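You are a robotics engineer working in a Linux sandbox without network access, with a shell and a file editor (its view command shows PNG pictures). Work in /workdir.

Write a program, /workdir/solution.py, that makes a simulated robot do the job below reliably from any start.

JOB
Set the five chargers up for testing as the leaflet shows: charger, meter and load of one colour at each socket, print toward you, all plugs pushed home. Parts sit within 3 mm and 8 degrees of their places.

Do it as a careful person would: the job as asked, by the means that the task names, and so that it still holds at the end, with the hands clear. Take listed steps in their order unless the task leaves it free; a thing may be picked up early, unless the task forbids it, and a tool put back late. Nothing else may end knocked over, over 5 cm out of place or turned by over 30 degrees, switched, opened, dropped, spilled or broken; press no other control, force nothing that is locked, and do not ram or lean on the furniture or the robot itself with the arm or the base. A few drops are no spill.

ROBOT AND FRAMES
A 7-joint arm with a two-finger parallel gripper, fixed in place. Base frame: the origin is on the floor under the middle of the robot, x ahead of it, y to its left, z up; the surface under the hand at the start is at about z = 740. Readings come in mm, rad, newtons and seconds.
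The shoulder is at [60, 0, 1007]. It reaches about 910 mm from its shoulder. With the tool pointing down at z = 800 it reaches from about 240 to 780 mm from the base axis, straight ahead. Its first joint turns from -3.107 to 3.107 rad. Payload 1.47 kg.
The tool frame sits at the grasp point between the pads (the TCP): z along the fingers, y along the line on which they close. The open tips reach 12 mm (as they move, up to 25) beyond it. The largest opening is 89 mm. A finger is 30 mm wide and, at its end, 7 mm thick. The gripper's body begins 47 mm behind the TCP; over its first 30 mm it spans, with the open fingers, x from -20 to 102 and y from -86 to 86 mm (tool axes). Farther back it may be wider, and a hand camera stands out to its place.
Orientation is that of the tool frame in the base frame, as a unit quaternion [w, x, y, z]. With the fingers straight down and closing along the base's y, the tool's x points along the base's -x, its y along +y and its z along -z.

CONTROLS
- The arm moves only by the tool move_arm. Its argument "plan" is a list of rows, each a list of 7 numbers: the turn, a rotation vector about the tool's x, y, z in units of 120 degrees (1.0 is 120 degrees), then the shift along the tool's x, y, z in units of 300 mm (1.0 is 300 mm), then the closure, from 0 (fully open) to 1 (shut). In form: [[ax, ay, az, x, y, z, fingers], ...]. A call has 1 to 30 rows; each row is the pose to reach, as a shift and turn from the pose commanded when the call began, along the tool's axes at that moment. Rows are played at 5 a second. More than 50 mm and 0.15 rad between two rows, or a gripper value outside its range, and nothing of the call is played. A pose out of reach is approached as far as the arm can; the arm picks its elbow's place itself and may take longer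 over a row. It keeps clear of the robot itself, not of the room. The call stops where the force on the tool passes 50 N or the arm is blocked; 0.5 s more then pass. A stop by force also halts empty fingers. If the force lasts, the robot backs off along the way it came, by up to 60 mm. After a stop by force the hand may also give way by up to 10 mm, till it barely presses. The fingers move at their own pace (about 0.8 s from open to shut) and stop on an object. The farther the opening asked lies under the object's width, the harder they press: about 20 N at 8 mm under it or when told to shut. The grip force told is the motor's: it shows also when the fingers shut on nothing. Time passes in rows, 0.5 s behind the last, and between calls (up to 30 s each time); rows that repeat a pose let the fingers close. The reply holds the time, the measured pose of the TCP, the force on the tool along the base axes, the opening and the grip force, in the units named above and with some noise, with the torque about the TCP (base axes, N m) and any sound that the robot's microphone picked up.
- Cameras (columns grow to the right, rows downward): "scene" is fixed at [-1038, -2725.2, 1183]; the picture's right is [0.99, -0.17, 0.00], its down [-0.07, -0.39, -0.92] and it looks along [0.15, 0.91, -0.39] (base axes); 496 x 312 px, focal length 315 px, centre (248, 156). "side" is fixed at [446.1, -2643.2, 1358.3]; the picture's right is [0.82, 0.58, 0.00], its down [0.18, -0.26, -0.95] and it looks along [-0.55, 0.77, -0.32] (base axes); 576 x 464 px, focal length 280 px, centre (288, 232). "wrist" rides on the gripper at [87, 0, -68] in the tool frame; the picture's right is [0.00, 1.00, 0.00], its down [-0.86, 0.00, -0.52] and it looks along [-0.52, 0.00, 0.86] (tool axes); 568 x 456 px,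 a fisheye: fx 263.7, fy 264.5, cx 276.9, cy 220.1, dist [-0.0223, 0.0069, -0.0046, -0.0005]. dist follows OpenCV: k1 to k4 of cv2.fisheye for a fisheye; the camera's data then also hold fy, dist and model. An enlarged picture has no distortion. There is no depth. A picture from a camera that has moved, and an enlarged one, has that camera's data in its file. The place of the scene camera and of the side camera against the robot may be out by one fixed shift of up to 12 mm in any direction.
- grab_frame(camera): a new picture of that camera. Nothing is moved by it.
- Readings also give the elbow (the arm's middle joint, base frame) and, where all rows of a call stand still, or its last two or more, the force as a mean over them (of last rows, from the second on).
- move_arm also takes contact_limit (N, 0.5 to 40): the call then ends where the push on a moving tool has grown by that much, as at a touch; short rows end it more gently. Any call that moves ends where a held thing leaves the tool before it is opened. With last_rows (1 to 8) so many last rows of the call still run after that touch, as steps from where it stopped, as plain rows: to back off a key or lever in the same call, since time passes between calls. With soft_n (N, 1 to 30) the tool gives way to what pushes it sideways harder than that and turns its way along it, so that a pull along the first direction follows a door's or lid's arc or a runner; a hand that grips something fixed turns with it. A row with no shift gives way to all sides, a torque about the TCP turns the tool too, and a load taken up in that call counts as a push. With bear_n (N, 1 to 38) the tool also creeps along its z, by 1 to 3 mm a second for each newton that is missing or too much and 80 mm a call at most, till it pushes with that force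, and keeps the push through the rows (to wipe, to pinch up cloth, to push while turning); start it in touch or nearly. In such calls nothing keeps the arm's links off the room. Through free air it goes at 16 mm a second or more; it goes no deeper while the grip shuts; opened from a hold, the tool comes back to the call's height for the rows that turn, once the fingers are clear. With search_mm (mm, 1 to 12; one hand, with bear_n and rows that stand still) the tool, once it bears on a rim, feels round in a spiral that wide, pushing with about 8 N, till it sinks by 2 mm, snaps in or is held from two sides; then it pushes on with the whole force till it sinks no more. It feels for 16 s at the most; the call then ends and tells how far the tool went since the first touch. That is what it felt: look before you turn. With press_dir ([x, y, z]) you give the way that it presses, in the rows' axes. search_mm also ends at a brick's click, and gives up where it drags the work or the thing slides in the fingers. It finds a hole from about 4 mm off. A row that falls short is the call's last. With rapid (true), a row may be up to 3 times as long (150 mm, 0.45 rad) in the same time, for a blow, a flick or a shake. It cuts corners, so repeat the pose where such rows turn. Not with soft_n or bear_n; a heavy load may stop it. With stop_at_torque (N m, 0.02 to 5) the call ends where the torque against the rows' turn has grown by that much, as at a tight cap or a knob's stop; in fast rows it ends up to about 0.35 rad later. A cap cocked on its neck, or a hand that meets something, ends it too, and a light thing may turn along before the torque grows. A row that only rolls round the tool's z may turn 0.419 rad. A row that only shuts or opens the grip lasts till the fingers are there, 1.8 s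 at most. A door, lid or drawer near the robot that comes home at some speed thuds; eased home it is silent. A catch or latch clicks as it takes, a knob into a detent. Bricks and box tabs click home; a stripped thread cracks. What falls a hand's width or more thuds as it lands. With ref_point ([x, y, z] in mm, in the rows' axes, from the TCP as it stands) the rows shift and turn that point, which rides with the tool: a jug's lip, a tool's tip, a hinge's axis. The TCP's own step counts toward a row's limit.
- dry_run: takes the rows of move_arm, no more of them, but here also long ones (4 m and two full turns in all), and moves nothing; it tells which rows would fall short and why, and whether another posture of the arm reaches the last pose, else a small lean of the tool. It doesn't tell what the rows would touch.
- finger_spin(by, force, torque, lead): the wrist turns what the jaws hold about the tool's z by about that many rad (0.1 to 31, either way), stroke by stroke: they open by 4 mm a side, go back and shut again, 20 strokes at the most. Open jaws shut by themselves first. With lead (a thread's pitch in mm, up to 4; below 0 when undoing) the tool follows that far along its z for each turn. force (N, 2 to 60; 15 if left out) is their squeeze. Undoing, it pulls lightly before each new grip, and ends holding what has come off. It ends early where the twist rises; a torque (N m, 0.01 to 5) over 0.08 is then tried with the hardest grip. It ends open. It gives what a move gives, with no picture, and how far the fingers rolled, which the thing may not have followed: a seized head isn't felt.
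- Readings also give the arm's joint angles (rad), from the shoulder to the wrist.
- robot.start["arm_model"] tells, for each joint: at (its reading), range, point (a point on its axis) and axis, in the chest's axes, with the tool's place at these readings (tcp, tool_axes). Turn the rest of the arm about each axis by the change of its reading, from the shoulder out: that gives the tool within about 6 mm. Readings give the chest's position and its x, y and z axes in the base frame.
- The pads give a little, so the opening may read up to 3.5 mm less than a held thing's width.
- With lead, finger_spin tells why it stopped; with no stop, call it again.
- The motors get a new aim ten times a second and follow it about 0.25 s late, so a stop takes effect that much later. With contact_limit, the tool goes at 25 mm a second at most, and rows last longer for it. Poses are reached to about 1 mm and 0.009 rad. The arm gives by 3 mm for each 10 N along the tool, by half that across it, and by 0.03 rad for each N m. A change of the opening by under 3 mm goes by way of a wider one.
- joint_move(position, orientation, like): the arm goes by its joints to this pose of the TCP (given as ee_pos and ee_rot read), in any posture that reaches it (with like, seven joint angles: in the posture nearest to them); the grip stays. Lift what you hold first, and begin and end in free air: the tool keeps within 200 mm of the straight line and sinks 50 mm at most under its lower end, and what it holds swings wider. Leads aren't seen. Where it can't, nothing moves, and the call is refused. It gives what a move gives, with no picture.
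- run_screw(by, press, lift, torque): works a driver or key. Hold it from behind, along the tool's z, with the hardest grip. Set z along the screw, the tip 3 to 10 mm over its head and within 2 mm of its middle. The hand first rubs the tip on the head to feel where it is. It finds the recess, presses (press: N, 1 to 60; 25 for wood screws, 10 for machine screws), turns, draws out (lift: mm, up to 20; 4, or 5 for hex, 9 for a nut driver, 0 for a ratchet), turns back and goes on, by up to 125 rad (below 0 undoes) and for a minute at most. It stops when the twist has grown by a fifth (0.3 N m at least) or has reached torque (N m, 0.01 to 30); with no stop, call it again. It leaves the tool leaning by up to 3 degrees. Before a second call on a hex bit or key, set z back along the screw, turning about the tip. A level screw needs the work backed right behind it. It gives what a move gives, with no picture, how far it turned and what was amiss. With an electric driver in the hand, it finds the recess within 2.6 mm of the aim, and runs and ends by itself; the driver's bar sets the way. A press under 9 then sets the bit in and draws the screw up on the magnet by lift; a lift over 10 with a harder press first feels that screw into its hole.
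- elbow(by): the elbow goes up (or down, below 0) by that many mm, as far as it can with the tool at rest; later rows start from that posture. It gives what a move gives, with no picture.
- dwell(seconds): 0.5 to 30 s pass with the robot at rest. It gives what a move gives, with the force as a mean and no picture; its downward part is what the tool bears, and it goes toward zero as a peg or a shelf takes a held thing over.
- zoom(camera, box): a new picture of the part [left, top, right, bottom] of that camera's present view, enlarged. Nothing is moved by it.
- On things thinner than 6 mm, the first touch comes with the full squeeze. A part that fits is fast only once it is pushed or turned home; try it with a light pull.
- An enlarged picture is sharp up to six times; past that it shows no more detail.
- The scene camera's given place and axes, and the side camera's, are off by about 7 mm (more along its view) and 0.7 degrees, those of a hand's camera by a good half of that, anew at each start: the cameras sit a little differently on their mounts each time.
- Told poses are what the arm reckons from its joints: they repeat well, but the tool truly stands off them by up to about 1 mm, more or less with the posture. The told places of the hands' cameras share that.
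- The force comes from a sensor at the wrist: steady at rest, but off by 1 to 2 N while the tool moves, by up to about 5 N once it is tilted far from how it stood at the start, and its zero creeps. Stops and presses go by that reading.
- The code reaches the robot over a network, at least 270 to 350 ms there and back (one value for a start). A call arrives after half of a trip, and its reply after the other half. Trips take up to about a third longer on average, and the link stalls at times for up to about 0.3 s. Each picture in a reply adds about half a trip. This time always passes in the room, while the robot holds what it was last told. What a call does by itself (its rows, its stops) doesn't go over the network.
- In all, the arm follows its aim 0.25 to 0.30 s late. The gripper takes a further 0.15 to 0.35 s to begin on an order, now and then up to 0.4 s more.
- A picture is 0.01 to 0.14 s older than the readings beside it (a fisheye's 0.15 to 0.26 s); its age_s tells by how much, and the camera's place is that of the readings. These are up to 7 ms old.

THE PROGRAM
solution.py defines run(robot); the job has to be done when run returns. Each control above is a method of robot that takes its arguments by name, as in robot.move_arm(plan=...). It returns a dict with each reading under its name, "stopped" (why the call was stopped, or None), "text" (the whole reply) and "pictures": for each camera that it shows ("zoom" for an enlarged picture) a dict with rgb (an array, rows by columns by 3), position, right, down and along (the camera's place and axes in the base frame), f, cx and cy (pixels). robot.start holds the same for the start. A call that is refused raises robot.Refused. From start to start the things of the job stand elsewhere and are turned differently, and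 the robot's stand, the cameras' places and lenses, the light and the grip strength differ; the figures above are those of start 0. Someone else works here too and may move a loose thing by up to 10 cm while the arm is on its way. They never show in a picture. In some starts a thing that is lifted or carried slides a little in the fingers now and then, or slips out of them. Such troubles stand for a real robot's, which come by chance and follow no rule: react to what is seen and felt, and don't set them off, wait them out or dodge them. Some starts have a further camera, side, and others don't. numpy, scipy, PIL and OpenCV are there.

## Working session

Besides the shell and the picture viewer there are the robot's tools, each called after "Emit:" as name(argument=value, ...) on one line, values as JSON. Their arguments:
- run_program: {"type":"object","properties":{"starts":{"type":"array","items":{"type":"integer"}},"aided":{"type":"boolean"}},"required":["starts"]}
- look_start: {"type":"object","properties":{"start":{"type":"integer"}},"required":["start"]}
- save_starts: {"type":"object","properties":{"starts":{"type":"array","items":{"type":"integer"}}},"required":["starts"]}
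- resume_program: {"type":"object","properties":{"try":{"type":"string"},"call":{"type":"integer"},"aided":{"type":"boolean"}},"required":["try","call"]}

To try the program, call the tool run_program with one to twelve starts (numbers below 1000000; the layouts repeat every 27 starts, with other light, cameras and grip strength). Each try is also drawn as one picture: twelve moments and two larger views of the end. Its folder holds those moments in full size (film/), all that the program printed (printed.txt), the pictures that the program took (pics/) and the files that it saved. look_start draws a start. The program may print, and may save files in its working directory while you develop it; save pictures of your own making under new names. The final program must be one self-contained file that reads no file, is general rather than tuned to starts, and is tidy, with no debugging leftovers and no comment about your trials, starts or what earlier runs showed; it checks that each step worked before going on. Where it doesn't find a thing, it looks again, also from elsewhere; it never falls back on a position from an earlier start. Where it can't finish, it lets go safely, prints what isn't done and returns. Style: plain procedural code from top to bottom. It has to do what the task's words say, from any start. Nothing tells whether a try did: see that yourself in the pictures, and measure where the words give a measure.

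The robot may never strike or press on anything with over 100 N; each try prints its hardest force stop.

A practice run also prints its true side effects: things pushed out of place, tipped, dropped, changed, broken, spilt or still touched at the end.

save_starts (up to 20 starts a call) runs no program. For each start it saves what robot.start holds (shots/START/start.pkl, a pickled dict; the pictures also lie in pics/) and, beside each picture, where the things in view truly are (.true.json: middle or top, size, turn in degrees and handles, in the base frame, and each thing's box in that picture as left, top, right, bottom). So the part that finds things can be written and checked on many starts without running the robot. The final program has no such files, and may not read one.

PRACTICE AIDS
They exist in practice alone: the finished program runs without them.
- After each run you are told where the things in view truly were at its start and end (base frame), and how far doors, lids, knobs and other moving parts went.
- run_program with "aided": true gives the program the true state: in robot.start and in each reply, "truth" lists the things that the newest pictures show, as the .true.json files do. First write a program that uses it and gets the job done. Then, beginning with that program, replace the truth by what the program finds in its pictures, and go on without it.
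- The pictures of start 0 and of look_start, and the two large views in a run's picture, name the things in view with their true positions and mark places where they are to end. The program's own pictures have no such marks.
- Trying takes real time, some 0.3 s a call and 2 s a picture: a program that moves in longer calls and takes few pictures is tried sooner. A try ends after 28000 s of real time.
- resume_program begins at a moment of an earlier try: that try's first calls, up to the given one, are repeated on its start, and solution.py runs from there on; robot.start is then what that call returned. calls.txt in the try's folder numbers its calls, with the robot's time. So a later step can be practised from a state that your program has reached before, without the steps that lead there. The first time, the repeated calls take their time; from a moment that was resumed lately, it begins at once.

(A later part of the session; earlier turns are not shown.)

```bash
cd /workdir && cat src/g_plan.py src/h_act.py
```

```text
# ---------------------------------------------------------------- planning the moves

STAND_OFF = 60.0
STEEPEST = 66.0
AWKWARD = 2.5
CEILINGS = (0.8, 3.6, 5.5, 8.0, 16.0)
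PLACES = {'goal': SimpleNamespace(cost=0.0, lean_weight=1.6, onward=()),
          'holder': SimpleNamespace(cost=1.5, lean_weight=0.6, onward=('goal',)),
          'flat': SimpleNamespace(cost=1.5, lean_weight=0.4, onward=('goal', 'holder'))}


@functools.cache
def grasps_of(kind):
    """The ways to hold a part, in families of one width and opening: tool poses in the part's frame, with costs."""
    model, families = KINDS[kind], []
    for zone, axis in itertools.product(range(len(model.body[0])), range(3)):
        centre, half, closing = model.body[0][zone, :3, 3], model.body[1][zone], np.eye(3)[axis]
        u, v = np.delete(np.eye(3), axis, 0)
        face = np.array([a * u + b * v for a in np.arange(0.5 - half @ u, half @ u)
                         for b in np.arange(0.5 - half @ v, half @ v)])
        spots = np.array(list(itertools.product(range(-18, 19, 6), [0], np.arange(-22, 23, 2.0))))
        tools, costs, headings = [], [], []
        for heading, (sign, angle) in enumerate(itertools.product((1, -1), range(0, 360, 10))):
            ahead = turn(closing, angle) @ v
            R = np.column_stack([np.cross(sign * closing, ahead), sign * closing, ahead])
            local = face @ R - spots[:, None]
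            touch = (np.abs(local[..., 0]) < 15) & (local[..., 2] < -0.5) & (local[..., 2] > -37)
            area = touch.sum(1)
            middle = centre + touch @ face / np.maximum(area, 1)[:, None]
            cost = (3 * (1 - ramp(area, 60, min(520, 0.9 * len(face)))) ** 2 + 0.06 * np.hypot(*middle.T[:2])
                    + 0.01 * np.abs(middle[:, 2] - 0.6 * model.height) + 0.02 * np.abs(spots[:, 0]) + 0.5 * (axis > 0))
            tools.append(pose(centre + (spots - fingertip(2 * half[axis]) * Z) @ R.T, R)[area > 70])
            costs.append(cost[area > 70])
            headings.append(np.full(len(costs[-1]), heading))
        tools, costs, headings = map(np.concatenate, (tools, costs, headings))
        rest = tuple(np.delete(array, zone, 0) for array in model.solid)
        free = ((clearance(tools, hand(2 * half[axis]), rest, 1) > 0.45)
                & (clearance(tools, PALM, model.solid, 9) > 8))
        families += [SimpleNamespace(width=2 * half[axis], opening=2 * half[axis] + slack, tools=tools[free],
                                     costs=costs[free] + extra, headings=headings[free])
                     for slack, extra in ((14, 0.0), (7, 0.8)) if free.any()]
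    return families


def swept(shape, distance):
    """Boxes of the hand, drawn out backward along the tool."""
    return shifted(shape[0], -distance / 2 * Z), shape[1] + distance / 2 * Z


def with_hand_cost(cost, tools, family, room, lean_weight, ceiling):
    """Costs raised by each tool pose's lean and nearness to the room; infinite over the ceiling or without room."""
    lean = np.degrees(np.arccos(np.clip(-tools[:, 2, 2], -1, 1)))
    cost = cost + np.where(lean < STEEPEST, lean_weight * (lean / 60) ** 2, np.inf)
    for shape, least, roomy in ((fingers(family.width), 1.3, 3.0),
                                (swept(fingers(family.opening), STAND_OFF), 1.3, 4.0),
                                (swept(joined(PALM, CAMERA), STAND_OFF), 6.0, 16.0)):
        alive = cost < ceiling
        gaps = clearance(tools[alive], shape, room, roomy)
        cost[alive] += np.where(gaps < least, np.inf, 0.5 * ((roomy - gaps) / (roomy - least)) ** 2)
    return np.where(cost < ceiling, cost, np.inf)


def cheapest(costs, labels, count):
    """The indices of the cheapest few finite entries of each label."""
    order = np.lexsort((costs, labels))
    rank = np.arange(len(order)) - np.searchsorted(labels[order], labels[order])
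    return order[(rank < count) & np.isfinite(costs[order])]


def goal_of(w, part):
    below = sum(KINDS[kind].height for kind in itertools.takewhile(lambda kind: kind != part.kind, KINDS))
    return w.fixture @ pose([0, w.sockets[part.colour], STRIP_TOP + below], FACING)


def stack_of(w, colour):
    return [w.parts[kind, colour] for kind in KINDS]


def is_due(w, part):
    """Whether a part's turn has come: all parts of the earlier kinds are in."""
    earlier = list(KINDS)[:list(KINDS).index(part.kind)]
    return not part.done and all(other.done for other in w.parts.values() if other.kind in earlier)


def is_seated(w, part):
    """Whether a part stands at its goal with the plug entered, home or not."""
    if part.pose is None:
        return False
    goal = goal_of(w, part)
    x, y, z = (inverse(goal) @ part.pose)[:3, 3]
    return np.hypot(x, y) < 4 and z < KINDS[part.kind].plug - 3 and apart(goal, part.pose)[1] < 10


def free_spots(w, part):
    """A few points on the board that have room all round."""
    room, spots = obstacles(w, part), []
    points = apply(w.fixture, list(itertools.product(range(-170, 71, 10), range(-360, 361, 10), [BOARD_TOP])))
    space = point_gaps(points, (room[0][2:], room[1][2:])).min(1)
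    merit = np.minimum(space, 60) - 0.06 * np.abs(np.linalg.norm((points - w.shoulder)[:, :2], axis=1) - 470)
    for index in np.argsort(-merit):
        if space[index] > 42 and len(spots) < 4 and all(np.linalg.norm(points[index] - s) > 90 for s in spots):
            spots.append(points[index])
    return spots


def places_for(w, part, T, sort):
    """Poses at which a part, now at T, may be put: its 'goal', the free 'holder's, or free spots to lie 'flat'."""
    model = KINDS[part.kind]
    if sort == 'goal':
        return goal_of(w, part)[None]
    if sort == 'holder':
        kinds = ['charger'] if part.kind == 'charger' else ['meter', 'load']
        poses = [w.fixture @ pose([x, y, HOLDER_SIZE[kind][2]], turn(Z, heading))
                 for kind in kinds for x, y in HOLDERS[kind] for heading in (-90, 90)]
        room = joined(placed(w.fixture, w.leaflet), *loose_shapes(w, part))
        poses = [P for P in poses if clearance(P, model.solid, room)[0] > 4 and (w.held or apart(P, T)[0] > 10)]
    else:
        sides = [turn(X, 90), turn(X, -90)] + [turn(Y, -90 * np.sign(T[2, 0]))] * int(abs(T[2, 0]) > 0.7)
        lying = [w.fixture[:3, :3] @ turn(Z, heading) @ side for heading in range(0, 360, 30) for side in sides]
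        poses = [pose(spot + np.abs(R[2]) @ model.body[1][0] * Z - R @ Z * (model.height - model.plug) / 2, R)
                 for spot in free_spots(w, part) for R in lying]
    return np.array(poses)


def posture_to_take(w, tool, room):
    return best_posture(w, np.array([backed(tool, STAND_OFF), tool, raised(tool, STAND_OFF)]), room)


def posture_to_put(w, tool, room):
    return best_posture(w, np.array([raised(tool, STAND_OFF), tool, backed(tool, STAND_OFF)]), room)


def is_bent(q, least):
    """Whether there is a posture, and its wrist is bent down by at least so much."""
    return q is not None and q[5] > least


def best_move(w, part, T, sorts, ceiling, held=None):
    """The cheapest grasp and place with which a part at T gets on toward its goal; or None.

    A place other than the goal counts only if the part can go on from there, with the whole cost under the ceiling.
    `held` is a family of just the grasp that has been made.
    """
    room, options = obstacles(w, part), []
    places = {sort: places_for(w, part, T, sort) for sort in sorts if PLACES[sort].cost < ceiling}
    for family in [held] if held else grasps_of(part.kind):
        costs = family.costs + part.failures * 0.4 * w.dice.random(72)[family.headings]
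        costs = costs if held else with_hand_cost(costs, T @ family.tools, family, room, 0.5, ceiling)
        keep = cheapest(costs, family.headings, 14)
        for sort, poses in places.items():
            if len(poses) and len(keep):
                effort = PLACES[sort].cost + (sort != 'goal') * np.linalg.norm(poses[:, :3, 3] - T[:3, 3], axis=1) / 900
                effort += 0.2 * (poses[:, 2, 1] > 0.5)
                total = with_hand_cost((effort[:, None] + costs[keep]).ravel(),
                                       (poses[:, None] @ family.tools[keep]).reshape(-1, 4, 4),
                                       family, room, PLACES[sort].lean_weight, ceiling).reshape(len(poses), -1)
                options += [(row[i], family, keep[i], sort, n) for n, row in enumerate(total)
                            for i in cheapest(row, family.headings[keep], 1)]
    out_of_reach, dead_ends = set(), set()
    for cost, family, index, sort, n in sorted(options, key=lambda option: option[0]):
        grasp, place, key = family.tools[index], places[sort][n], (id(family), family.headings[index])
        if key in out_of_reach or (sort, n) in dead_ends or len(dead_ends) > 3 * ceiling:
            continue
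        least_bend = STRAIGHT_WRIST if cost + AWKWARD > ceiling else -np.inf
        if not held and not is_bent(posture_to_take(w, T @ grasp, room), least_bend):
            out_of_reach.add(key)
        elif is_bent(posture_to_put(w, place @ grasp, room), least_bend):
            onward, left = PLACES[sort].onward, ceiling - cost
            if not onward or any(best_move(w, part, place, onward, top) for top in sorted({min(0.8, left), left})):
                return SimpleNamespace(part=part, cost=cost, family=family, grasp=grasp, sort=sort, place=place)
            dead_ends.add((sort, n))
    return None


def lying_on(w, part):
    """The other parts that would be lifted along with a part."""
    above = raised(part.pose, np.array([8.0, 20.0, 35.0, 50.0]))
    return [other for other in w.parts.values() if other is not part and other.pose is not None and not other.done
            and clearance(above, KINDS[part.kind].solid, placed(other.pose, KINDS[other.kind].solid)).min() < -2.5]


def next_move(w, due):
    """A move that brings one of the parts that are due on, or else one that clears a neighbour out of its way."""
    due = sorted(due, key=lambda part: (part.failures, -part.moves))
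    for ceiling, part in itertools.product(CEILINGS, due):
        for sorts in [('goal', 'holder')] + [('flat',)] * (ceiling > 5):
            plan = None if lying_on(w, part) else best_move(w, part, part.pose, sorts, ceiling)
            if plan:
                return plan
    for part in due:
        others = [other for other in w.parts.values()
                  if other.pose is not None and not other.done and other is not part]
        others = sorted(others, key=lambda other: np.linalg.norm(middle_of(other) - middle_of(part)))
        for other in lying_on(w, part) or [other for other in others[:3] if other.moves < 3]:
            plan = best_move(w, other, other.pose, ('holder', 'flat'), CEILINGS[-1])
            if plan:
                return plan
    return None

# ---------------------------------------------------------------- handling the parts

IN_HAND_PUSH = 12.0
LIGHT_PUSH = 8.0
TIP_HALF = 7.0
PATIENCE = 4
PECKS = ((0, 0), (0, 0), (0, -0.9), (0, 0.9), (1.3, 0), (-1.3, 0))


def lose(w, part):
    """Forget where a part is, so that it will be looked for."""
    part.last_seen = middle_of(part, w.tool @ w.grip if part is w.held else part.pose)
    part.pose, part.done = None, False


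def second_look(w, part):
    """From close by, make sure that a part is still where it was seen. Returns its refined pose."""
    note(w, w.robot.dwell(seconds=0.5))
    view, room = close_view(w, middle_of(part), 50), obstacles(w, part)
    room = joined(room, placed(w.tool @ w.grip, KINDS[w.held.kind].solid)) if w.held else room
    T, found, expected = fit_edges([view], KINDS[part.kind], part.pose, room, stiffness=np.full(6, 3.0))
    distance, angle = apart(T, part.pose)
    log('  second look', round(found / max(expected, 1), 2), expected, round(distance, 1), round(angle, 1), 'ink', round(print_side(w, [view], part, T), 1))
    if found < 0.45 * max(expected, 30) or distance > 4 or angle > 6:
        lose(w, part)
        raise Trouble(f'the {name(part)} is not where it was')
    return T


def take(w, plan):
    """Grasp a part as planned and lift it."""
    part, family = plan.part, plan.family
    set_opening(w, family.opening)
    if not travel(w, posture_to_take(w, part.pose @ plan.grasp, obstacles(w, part))):
        raise Trouble(f'there is no clear way to the {name(part)}')
    part.pose = second_look(w, part)
    tool = part.pose @ plan.grasp
    try:
        reach(w, backed(tool, 45), 1.0)
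        w.retreat = w.tool
        reach(w, tool, 1.0)
        miss = (inverse(tool) @ w.tool)[:3, 3] * [1, 0, 1]
        set_opening(w, 0)
        if abs(w.opening - family.width) > 2.5:
            raise Trouble(f'the grip on the {name(part)} is {w.opening:.1f} mm wide, not {family.width:.0f}')
    except Trouble:
        lose(w, part)
        set_opening(w, family.opening)
        raise
    log('  gripped', round(w.opening, 1), round(w.squeeze), w.force.round(1))
    w.held, w.grip, w.width, w.retreat = part, shifted(inverse(plan.grasp), -miss), family.width, None
    part.moves += 1
    stopped = move(w, raised(w.tool, 25), contact_limit=12.0) or move(w, raised(w.tool, STAND_OFF - 25))
    if stopped:
        raise Trouble(f'lifting the {name(part)} was stopped: {stopped}')


def grip_seen(w, view):
    """The held part's pose in the tool's frame as a picture shows it, and how well (0 to 1) its edges fit."""
    model, room, believed = KINDS[w.held.kind], obstacles(w), view.tool @ w.grip
    closing, middle = np.abs(w.grip[1, :3]).round(), pose([0, 0, model.height / 2])
    freedom, stiffness = np.r_[1 - closing, closing], np.r_[np.full(3, 0.2), np.where(closing, 0.2, 1000)]

    def judged(T):
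        T, found, expected = fit_edges([view], model, T, room, stiffness=stiffness)
        fit = found / max(expected, 40)
        return fit - 0.005 * sum(apart(T, believed)), inverse(view.tool) @ T, fit

    def scattered(T, count, reach, twist):
        steps = w.dice.normal(size=(count, 6)) * np.repeat([reach, twist], 3) * freedom
        return T @ middle @ nudge(steps) @ inverse(middle)

    ranked = [judged(believed)]
    if ranked[0][2] < 0.85:
        maps = [evidence(w, view, w.held, middle_of(w.held, believed))]
        ranked += map(judged, climb(w, maps, model, scattered(believed, 200, 7, 0.25),
                                    [(40, 3, 0.1), (24, 1, 0.05)], freedom))
        ranked += map(judged, scattered(believed, 60, 3, 0.05))
        ranked += map(judged, scattered(view.tool @ max(ranked, key=lambda entry: entry[0])[1], 20, 1.2, 0.03))
    return max(ranked, key=lambda entry: entry[0])[1:]


def check_grip(w):
    """Measure how the part sits in the fingers. Tells whether that is about as it was thought to be."""
    view = close_view(w, middle_of(w.held, w.tool @ w.grip), 45)
    grip, fit = grip_seen(w, view)
    log('  in hand', round(fit, 2), (inverse(w.grip) @ grip)[:3, 3].round(2), np.degrees(rotation_vector((inverse(w.grip) @ grip)[:3, :3])).round(1))
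    grip[1, 3] = w.grip[1, 3]
    step, (distance, angle) = inverse(w.grip) @ grip, apart(grip, w.grip)
    slid = fit > 0.5 and (distance > 2.5 or angle > 2.5)
    trust = 1.0 if slid else 0.7 * ramp(fit, 0.6, 0.95)
    w.grip = w.grip @ nudge(trust * np.r_[step[:3, 3], rotation_vector(step[:3, :3])])
    return not slid


def carry(w, plan):
    """Bring the held part over its place, choosing another place where the grip no longer suits. Returns the plan."""
    part = w.held
    for _ in range(5):
        room, tool = obstacles(w), plan.place @ inverse(w.grip)
        held = SimpleNamespace(width=w.width, opening=plan.family.opening, tools=inverse(w.grip)[None],
                               costs=np.zeros(1), headings=np.zeros(1, int))
        sorts = [sort for sort in PLACES if sort != 'goal' or is_due(w, part)]
        fits = (clearance(tool, fingers(w.width), room)[0] > 0.3 and clearance(tool, fingers(held.opening), room)[0] > 0
                and clearance(tool, joined(PALM, CAMERA), room)[0] > 3 and plan.sort in sorts)
        q = posture_to_put(w, tool, room) if fits else None
        if q is None:
            plan = next(filter(None, (best_move(w, part, w.tool @ w.grip, [sort], CEILINGS[-1], held)
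                                      for sort in sorts)), None)
            if plan is None:
                w.setbacks = PATIENCE
                break
            continue
        if not travel(w, q):
            break
        reach(w, raised(tool, KINDS[part.kind].plug + 18), 1.5)
        if check_grip(w):
            return plan
        reach(w, raised(w.tool, 25), 2.0)
    raise Trouble(f'the {name(part)} could not be brought to a place')


def height_over(w, place):
    return (w.tool @ w.grip)[2, 3] - place[2, 3]


def press(w, force, **options):
    """Bear straight down with a force, giving way sideways."""
    options = options or {'soft_n': float(2 + np.hypot(*w.idle_force[:2]))}
    move(w, w.tool, rest=8, bear_n=float(np.clip(force + w.idle_force[2], 1, 38)),
         press_dir=(w.tool[:3, :3].T @ -Z).tolist(), **options)


def ease_off(w):
    """Take the push off the tool without dragging it sideways."""
    if w.force[2] - w.idle_force[2] > 3.5:
        press(w, 1.5)


def insert(w, place, home):
    """Lower the held part's plug into a socket or a holder. Tells whether it snapped in.

    A load is only entered: pushed home in the fingers, it would prise the meter loose.
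    """
    model, snaps = KINDS[w.held.kind], w.snaps
    for x, y in PECKS:
        reach(w, raised(place @ pose([x, y, 0]) @ inverse(w.grip), model.plug + 3), 0.35)
        w.idle_force = w.force
        move(w, raised(w.tool, (4.0 if home else -1) - height_over(w, place)), pace=2.5, contact_limit=7.0)
        log('  lowered', (inverse(place) @ w.tool @ w.grip)[:3, 3].round(1), w.force.round(1), 'idle', w.idle_force)
        if w.snaps > snaps or height_over(w, place) < model.plug - 3:
            break
    else:
        press(w, 10.0, search_mm=4.0)
        log('  searched', w.snaps - snaps, (inverse(place) @ w.tool @ w.grip)[:3, 3].round(1))
    if home and w.held.kind != 'load' and w.snaps == snaps and height_over(w, place) < model.plug - 3:
        press(w, IN_HAND_PUSH)
        log('  pushed', w.snaps - snaps, (inverse(place) @ w.tool @ w.grip)[:3, 3].round(1), round(apart(place, w.tool @ w.grip)[1], 1))
    ease_off(w)
    if w.snaps > snaps:
        return True
    if home:
        check_grip(w)
    if not -5 < height_over(w, place) < model.plug - 3:
        raise Trouble(f'the plug of the {name(w.held)} did not go in')
    return False


def release(w, opening):
    """Open the fingers and draw them back."""
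    w.held = None
    set_opening(w, opening)
    reach(w, backed(w.tool, STAND_OFF), 3.0)


def put(w, plan):
    """Put the held part in its place and let go."""
    part = w.held
    if plan.sort == 'flat':
        reach(w, raised(plan.place @ inverse(w.grip), 4), 0.5)
        move(w, raised(w.tool, -6), pace=2.0, contact_limit=3.0)
    else:
        part.done = insert(w, plan.place, plan.sort == 'goal')
    part.pose = plan.place
    release(w, plan.family.opening)


def set_down(w):
    """Lower the held part onto a free spot just as it is held, and let go."""
    for spot in free_spots(w, w.held):
        tool = pose(spot + 100 * Z, turn(Z, bearing(w, spot)) @ TOOL_DOWN)
        q = best_posture(w, raised(tool, np.array([0.0, -70.0])), obstacles(w))
        if q is not None and travel(w, q):
            break
    move(w, raised(w.tool, w.table - w.tool[2, 3]), contact_limit=3.0)
    lose(w, w.held)
    release(w, w.width + 10)


def pressing_stance(w, part):
    """For a push on a part's top: the posture over it, the tool's pose, and the point of the tips that touches."""
    room, top = obstacles(w, part), apply(goal_of(w, part), KINDS[part.kind].height * Z)
    for lean in (0, 12, -12, 24, -24):
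        tip, options = np.array([0, TIP_HALF * np.sign(lean), fingertip(0)]), []
        for heading in range(0, 360, 45):
            R = w.fixture[:3, :3] @ turn(Z, heading) @ TOOL_DOWN @ turn(X, lean)
            tool = pose(top - R @ tip, R)
            q = best_posture(w, raised(tool, np.array([STAND_OFF, 0])), room)
            if q is not None and clearance(raised(tool, 6), swept(hand(0), STAND_OFF), room)[0] > 5:
                options.append((np.abs(q - w.joints).max() + abs(q[2]), heading, q, tool))
        if options:
            return *min(options)[2:], tip
    raise Trouble(f'the top of the {name(part)} is out of reach')


def press_home(w, part):
    """Push a seated part down with the shut fingertips, no harder than it takes to make its plug snap in."""
    model, (q, tool, tip) = KINDS[part.kind], pressing_stance(w, part)
    set_opening(w, 0)
    if not travel(w, q):
        raise Trouble(f'there is no clear way to the {name(part)}')
    way = pushing_way(w)
    reach(w, shifted(tool, -(model.plug + 3) * way), 1.0)
    snaps, w.idle_force = w.snaps, w.force
    for force in model.pushes:
        if force > LIGHT_PUSH:
            press(w, force)
        elif not move(w, shifted(tool, (force + 3) * way), pace=1.0, contact_limit=force):
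            break
        log('  pressed', force, w.snaps - snaps, (apply(w.tool, tip) - apply(tool, tip)).round(1), w.force.round(1))
        if w.snaps > snaps or (force >= LIGHT_PUSH and (apply(w.tool, tip) - apply(tool, tip))[2] < 1):
            break
    ease_off(w)
    height = (apply(w.tool, tip) - apply(tool, tip))[2]
    reach(w, raised(w.tool, STAND_OFF), 3.0)
    if not -3 < height < (2.5 if w.snaps > snaps else 1.0):
        lose(w, part)
        raise Trouble(f'the {name(part)} did not go home')
    part.pose, part.done = goal_of(w, part), True


def reseat_meter(w, meter):
    """Reach down over the load, grip the meter under it and push it lightly. Tells how many plugs snapped in."""
    thickness, room = 2 * KINDS['meter'].body[1][0, 1], obstacles(w)
    tools = [goal_of(w, meter) @ pose([0, 0, 28 + fingertip(thickness)], turn(Z, heading) @ TOOL_DOWN)
             for heading in (0, 180)]
    options = [(tool, best_posture(w, raised(tool, np.array([90.0, 0.0])), room)) for tool in tools]
    set_opening(w, 2 * thickness)
    tool = next((tool for tool, q in options if travel(w, q)), None)
    if tool is None:
        raise Trouble(f'there is no clear way to the {name(meter)}')
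    snaps, w.retreat = w.snaps, w.tool
    reach(w, raised(tool, 30), 0.6)
    reach(w, tool, 0.5)
    try:
        set_opening(w, 0)
        if w.snaps == snaps:
            move(w, shifted(w.tool, 7 * pushing_way(w)), pace=1.0, contact_limit=5.0)
    finally:
        set_opening(w, 2 * thickness)
    reach(w, w.retreat, 3.0)
    w.retreat = None
    return w.snaps - snaps


def fasten(w, colour):
    """Make good the plugs of a stack that were heard to pop out."""
    count, (charger, meter, load) = w.popped[colour], stack_of(w, colour)
    meter.failures += 1
    if not load.done:
        (meter if meter.done else charger).done = False
    elif reseat_meter(w, meter) < count:
        load.done = False
    log('  fastened', colour, count, load.done)
    w.popped[colour] -= count


def inspect(w, tolerance):
    """Look at each stack from two sides; a part that isn't seen at its goal is no longer done."""
    set_opening(w, FULL_OPENING)
    views = {colour: [] for colour in sorted(COLOURS, key=w.sockets.get)}
    for side, colour in itertools.product((25, -25, 155, -155, 60, -60), views):
        point = middle_of(w.parts['meter', colour])
        if len(views[colour]) < 2 and any(visit(w, point, 240, heading_of(w.fixture) + side, slant)
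                                          for slant in (55, 42, 30)):
            views[colour].append(close_view(w, point, 80))
    for part in [part for part in w.parts.values() if views[part.colour]]:
        goal = goal_of(w, part)
        T, found, expected = fit_edges(views[part.colour], KINDS[part.kind], goal, obstacles(w, part),
                                       (4.0, 2.4, 1.6, 1.0, 0.6), np.full(6, 1.0))
        (x, y, z), angle = (inverse(goal) @ T)[:3, 3], apart(T, goal)[1]
        log('inspected', name(part), len(views[part.colour]), round(found / max(expected, 1), 2), expected, (inverse(goal) @ T)[:3, 3].round(1), round(angle, 1), 'ink', round(print_side(w, views[part.colour], part, T), 1))
        if found < 0.45 * expected:
            lose(w, part)
        elif z > tolerance or np.hypot(x, y) > 2 + tolerance or angle > 3 * tolerance:
            part.pose, part.done = T, False
```

```bash
cd /workdir && cat src/z_main.py src/f_find.py
```

```text
# ---------------------------------------------------------------- the job

def new_world(robot):
    start = robot.start
    w = SimpleNamespace(robot=robot, arm={key: np.array(value) for key, value in start['arm_model'].items()},
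                        chest=np.array(start['chest position']), mount=MOUNT, table=740.0, fixture=None,
                        closure=0.0, held=None, grip=None, width=None, retreat=None, plan=None, stalls=0,
                        inspections=0, setbacks=0, idle_force=np.zeros(3), sockets=None, snaps=0,
                        popped=dict.fromkeys(COLOURS, 0),
                        leaflet=leaflet_shape(pose([105, 0, 0]), 380), dice=np.random.default_rng(0))
    w.parts = {(kind, colour): SimpleNamespace(kind=kind, colour=colour, pose=None, last_seen=None, done=False,
                                               moves=0, failures=0) for kind in KINDS for colour in COLOURS}
    w.shoulder = w.chest + w.arm['point'][0]
    note(w, start)
    w.wide = view_of(w, start['pictures']['wrist'])
    return w


def search_all_over(w):
    """Look for the missing parts from new directions: over the board first, then over the table round it."""
    for middles in (WHOLE_BOARD, SURROUNDS[:3], SURROUNDS[3:]):
        if missing_parts(w):
            set_opening(w, FULL_OPENING)
            take_stock(w, survey(w, middles, w.dice.uniform(-25, 25) + np.array([-100, 0, 100])))


def find_lost(w):
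    """Look for the parts that have got lost: round where they were last, then all over."""
    lost = [part for part in missing_parts(w) if part.last_seen is not None]
    for part in lost:
        point, part.last_seen = part.last_seen, None
        if part.pose is None:
            set_opening(w, FULL_OPENING)
            take_stock(w, survey(w, [apply(inverse(w.fixture), point)[:2]], (-100, 0, 100)))
        if part.pose is None:
            examine(w, point)
    if any(part.pose is None for part in lost):
        search_all_over(w)


def get_bearings(w):
    """Find the strip, the leaflet and the parts."""
    sightings = find_strip(w)
    views = survey(w, WHOLE_BOARD)
    if len(views) < 3:
        raise Trouble('the board could not be looked over')
    w.grey = board_grey(w, views)
    w.sockets, w.leaflet = socket_colours(w, sightings), find_leaflet(w, views)
    take_stock(w, views)
    search_all_over(w)


def step(w):
    """Do the next thing that the job needs. Tells whether there is more to do."""
    if w.held:
        support = [part for part in stack_of(w, w.held.colour) if part.done][-1:]
        if w.setbacks >= PATIENCE:
            set_down(w)
        else:
            w.plan = carry(w, w.plan)
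            if w.setbacks and support and w.plan.sort == 'goal':
                second_look(w, support[0])
            put(w, w.plan)
        return True
    w.plan, w.setbacks = None, 0
    find_lost(w)
    due = [part for part in w.parts.values() if is_due(w, part)]
    ready = [part for part in due if part.pose is not None and part.failures < 10]
    seated = [part for part in ready if is_seated(w, part)]
    if seated:
        w.plan = SimpleNamespace(part=seated[0])
        press_home(w, seated[0])
        return True
    loose = [colour for colour in COLOURS if w.popped[colour] and w.parts['meter', colour].failures < 10]
    if loose:
        fasten(w, loose[0])
        return True
    if not due:
        w.inspections += 1
        if w.inspections <= 4:
            inspect(w, 1.5 if w.inspections == 1 else 2.8)
        return w.inspections < 4 and not all(part.done and not w.popped[part.colour] for part in w.parts.values())
    w.plan = plan = next_move(w, ready)
    if w.plan:
        log(round(w.reply['t']), name(plan.part), '->', plan.sort, 'cost %.1f' % plan.cost, plan.family.width, plan.family.opening,
            [round(np.degrees(np.arccos(np.clip(-(T @ plan.grasp)[2, 2], -1, 1)))) for T in (plan.part.pose, plan.place)])
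        take(w, w.plan)
        return True
    w.stalls += 1
    log('stalled', [name(part) for part in ready])
    for part in ready:
        lose(w, part)
    if not ready:
        search_all_over(w)
    return w.stalls < 4


def stand_clear(w):
    travel(w, drawn_in(w, w.joints))


def recover(w):
    """After a step that failed, note it and get the hand into free air."""
    w.setbacks += 1
    if w.plan:
        w.plan.part.failures += 1
    if w.held and w.opening < w.width - 4:
        lose(w, w.held)
        w.held = None
    target, w.retreat = raised(w.tool, 30) if w.retreat is None else w.retreat, None
    play(w, straight(w.tool, target))


def attempt(w, action):
    """Run an action; where it fails, tell why, recover and return None."""
    try:
        return action(w) or False
    except (Trouble, w.robot.Refused) as trouble:
        print(f'Setback: {trouble}.')
        recover(w)
        return None


def run(robot):
    w = new_world(robot)
    if any(attempt(w, get_bearings) is not None for _ in range(3)):
        for _ in range(250):
            if attempt(w, step) is False:
                break
    if w.held:
        attempt(w, set_down)
    attempt(w, stand_clear)
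    undone = [name(part) for part in w.parts.values() if not part.done or w.popped[part.colour]]
    print(f"Not done: {', '.join(undone)}." if undone else 'All five stacks are set up.')

# ---------------------------------------------------------------- taking stock

WHOLE_BOARD = [(-50, y) for y in (360, 120, -120, -360)]
SURROUNDS = [(-170, 480), (60, 480), (-170, 200), (60, 0), (-170, -200), (60, -480), (-170, -480)]


def survey(w, middles, sides=(-70, 70)):
    """Wide pictures of the table around some points of the fixture's frame."""
    views = []
    for (x, y), side in itertools.product(middles, sides):
        point = apply(w.fixture, [x, y, 20])
        if any(visit(w, point, 310, bearing(w, point) + side * share, slant)
               for share, slant in ((1, 24), (0.5, 32), (0.3, 44))):
            views.append(wide_view(w))
    return views


def unobstructed(view, shapes=()):
    """Which pixels of a wide view show the scene, and neither the hand nor one of the shapes."""
    rows, columns = np.indices(view.rgb.shape[:2])
    mask = np.hypot(columns - view.centre[0], rows - view.centre[1]) < 0.98 * view.f[0]
    for shape in shapes:
        mask &= ~covered(view, shape, 2)
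    return (mask & ~covered(view, hand_in(view), 8)).astype(np.float32)


def over_table(w, view):
    """Which pixels of a wide view have the table behind them."""
    top = cv2.morphologyEx((view.maps['table'] > 0.5).astype(np.uint8), cv2.MORPH_OPEN, np.ones((5, 5)))
    board = covered(view, placed(w.fixture, BOARD), 3)
    labels = ndimage.label(top | board)[0]
    outline = np.argwhere(np.isin(labels, labels[board]))[:, ::-1].astype(np.int32)
    return cv2.fillConvexPoly(np.zeros_like(top), cv2.convexHull(outline), 1) if len(outline) else top


def board_grey(w, views):
    points = apply(w.fixture, list(itertools.product(range(-200, 100, 10), range(-380, 380, 10), [BOARD_TOP])))
    tones = []
    for view in views:
        pixels = project(view, points)
        tones.append(sample(view.rgb, pixels)[sample(unobstructed(view, [placed(w.fixture, STRIP)]), pixels) > 0.99])
    return np.median(np.concatenate(tones), 0)


def socket_colours(w, sightings):
    """Each colour's place along the strip, from the rings round the sockets."""
    fits = np.zeros((len(SOCKETS), len(COLOURS)))
    circle = turn(Z, np.arange(0, 360, 10.0)) @ X * RING_RADIUS
    for view, rings in sightings:
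        for index, _ in rings:
            tones = sample(view.rgb, project(view, apply(w.fixture, circle + [0, SOCKETS[index], STRIP_TOP])))
            maps = colour_maps(w, tones[None])
            fits[index] += [maps[colour].mean() for colour in COLOURS]
    return {COLOURS[c]: SOCKETS[s] for s, c in zip(*linear_sum_assignment(-fits))}


def find_leaflet(w, views):
    """The leaflet's boxes, from where its foot hides the table behind the board."""
    grain, best = 4.0, (0.0, None)
    xs, ys = np.arange(90, 260, grain), np.arange(-520, 520, grain)
    tables = [colour_maps(w, view.rgb)['table'] * unobstructed(view) for view in views]
    for angle in range(-20, 21, 2):
        frame = pose(rotation=turn(Z, angle))
        points = apply(frame, np.stack(np.broadcast_arrays(xs[:, None], ys, 0), -1).reshape(-1, 3))
        pixels = [project(view, apply(w.fixture, points)) for view in views]
        bare = np.max([sample(table, at) for table, at in zip(tables, pixels)], 0)
        bare = np.maximum(bare, point_gaps(points, BOARD)[:, 0] < 8).reshape(len(xs), len(ys))
        inside, around = [ndimage.uniform_filter(bare, size) * np.prod(size) for size in ((9, 105), (15, 113))]
        score = (around - inside) / (15 * 113 - 9 * 105) - inside / (9 * 105)
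        i, j = np.unravel_index(score.argmax(), score.shape)
        if score[i, j] > best[0]:
            best = (score[i, j], frame @ pose([xs[i] - 18 - LEAFLET_ROOM, ys[j], 0]))
    log('leaflet', round(float(best[0]), 2), best[1][:3, 3].round(), best[1][1, 0].round(2))
    return leaflet_shape(best[1], 210 + LEAFLET_ROOM) if best[0] > 0.25 else w.leaflet


def likeliest_place(w, views, colours, dismissed):
    """The point at which the wide views agree best on one of the colours, apart from what is known; or None."""
    axes = np.arange(-320, 260, 4.0), np.arange(-620, 620, 4.0), np.arange(6, 84, 8.0)
    if not hasattr(views[0], 'voxels'):
        points = apply(w.fixture, np.stack(np.meshgrid(*axes, indexing='ij'), -1).reshape(-1, 3))
        for view in views:
            view.voxels, view.maps = project(view, points).astype(np.float32), colour_maps(w, view.rgb)
            view.trust = ramp(-np.linalg.norm(points - view.camera[:3, 3], axis=1), -560, -380).astype(np.float32)
            view.maps['white'] *= cv2.erode(over_table(w, view), np.ones((5, 5)))
    known = [*loose_shapes(w), placed(w.fixture, w.leaflet)]
    weights = np.array([view.trust * sample(unobstructed(view, known), view.voxels) for view in views])
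    fixed, best = placed(w.fixture, joined(STRIP, w.leaflet)), (0.05, None)
    for colour in colours:
        votes = weights * [sample(cv2.dilate(view.maps[colour], np.ones((3, 3))), view.voxels) for view in views]
        votes = (votes.sum(0) - 0.8 * votes.max(0)) / np.maximum(weights.sum(0) - 0.4, 1)
        votes = ndimage.gaussian_filter(ramp(votes, 0.2, 1).reshape([len(a) for a in axes]), (1.5, 1.5, 0.7))
        cells = np.nonzero(votes > 0.02)
        points, votes = apply(w.fixture, np.column_stack([a[c] for a, c in zip(axes, cells)])), votes[cells]
        votes *= point_gaps(points, fixed).min(1) > 9
        for place in dismissed:
            votes *= np.linalg.norm(points - place, axis=1) > 32
        if len(votes) and votes.max() > best[0]:
            near = np.linalg.norm(points - points[votes.argmax()], axis=1) < 26
            best = (votes.max(), np.average(points[near], 0, votes[near] ** 2))
    return best[1]


def look_around(w, point, views, count, part=None):
    """Add close pictures of a place from directions that are far apart and little hidden."""
    room, ahead = obstacles(w, part), bearing(w, point)
    probes = point + 9 * SIGNS
    probes = probes[point_gaps(probes, room).min(1) > 0]
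    options = [(ahead + side, slant) for side in range(-180, 180, 30) for slant in (15, 42)]

    def merit(option):
        eye = (looking_pose(point, 220, *option) @ MOUNT)[:3, 3]
        spread = [np.linalg.norm(unit(eye - point) - unit(view.camera[:3, 3] - point)) for view in views]
        blocked = hidden(eye, probes, room).mean() if len(probes) else 0
        return min(spread + [0.9]) - blocked + option[1] / 200 - abs(option[0] - ahead) / 700

    while len(views) < count and options:
        option = max(options, key=merit)
        options.remove(option)
        if any(visit(w, point, distance, *option) for distance in (220, 290)):
            views.append(close_view(w, point, 62))


def middle_of(part, T=None):
    return apply(part.pose if T is None else T, [0, 0, KINDS[part.kind].height / 2])


def turned_to_print(w, views, part, T):
    """The pose with the print on its -y face, after further looks at the faces if need be; or None."""
    sureness = print_side(w, views, part, T)
    for slant, side, face in itertools.product((52, 38), (0, 30, -30), (1, -1)):
        if abs(sureness) > 0.85:
            break
        heading = np.degrees(np.arctan2(face * T[1, 1], face * T[0, 1])) + side
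        if face * T[2, 1] < 0.3 and visit(w, middle_of(part, T), 220, heading, slant):
            sureness += print_side(w, [close_view(w, middle_of(part, T), 50)], part, T)
    if abs(sureness) < 0.3:
        return None
    return T if sureness > 0 else T @ half_turn(KINDS[part.kind], Z)


def identify(w, point, views):
    """The missing part that the views show at a point, as (fit, part, pose); or None."""
    probes = point + np.concatenate([4 * SIGNS, 10 * SIGNS, 10 * SIGNS - 12 * Z])
    maps = colour_maps(w, np.array([sample(view.rgb, project(view, probes)) for view in views]))
    seen, best = {colour: maps[colour].mean() / (3 if colour == 'white' else 1) for colour in COLOURS}, None
    for part in sorted(missing_parts(w), key=lambda part: -seen[part.colour]):
        if seen[part.colour] > 0.2 * max(seen.values()) and (best is None or best[0] < 0.7):
            T, fit = recognise(w, views, part, point)
            twin = w.parts.get((part.kind, paint_colour(w, views, part, T)))
            if twin and twin.pose is None and (best is None or fit > best[0]):
                best = (fit, twin, T)
    return best


def missing_parts(w):
    return [part for part in w.parts.values() if part.pose is None]


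def examine(w, point):
    """Look closely at a place and note the missing part that is there. Tells whether there was one."""
    views = []
    for count, enough in ((3, 0.68), (5, 0.6)):
        look_around(w, point, views, count)
        found = identify(w, point, views) if len(views) > 1 else None
        if found and found[0] > enough:
            fit, part, T = found
            part.pose = turned_to_print(w, views, part, T)
            log('found', part.colour, part.kind, round(fit, 2), len(views), describe(w, part))
            return part.pose is not None
    log('nothing at', apply(inverse(w.fixture), point).round(), found and (found[0], found[1].colour, found[1].kind))
    return False


def describe(w, part):
    if part.pose is None:
        return None
    T = inverse(w.fixture) @ part.pose
    return middle_of(part, T).round().tolist(), 'z', T[:3, 2].round(2).tolist(), 'print', (-T[:3, 1]).round(2).tolist()


def take_stock(w, views):
    """Find the missing parts that some wide views show."""
    dismissed = []
    while views and missing_parts(w) and len(dismissed) < 4:
        colours = {part.colour for part in missing_parts(w)}
        point = likeliest_place(w, views, sorted(colours - {'white'}), dismissed)
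        if point is None and any(part.colour == 'white' or part.kind == 'load' for part in missing_parts(w)):
            point = likeliest_place(w, views, ['white'], dismissed)
        if point is None:
            return
        if not examine(w, point):
            dismissed.append(point)
```

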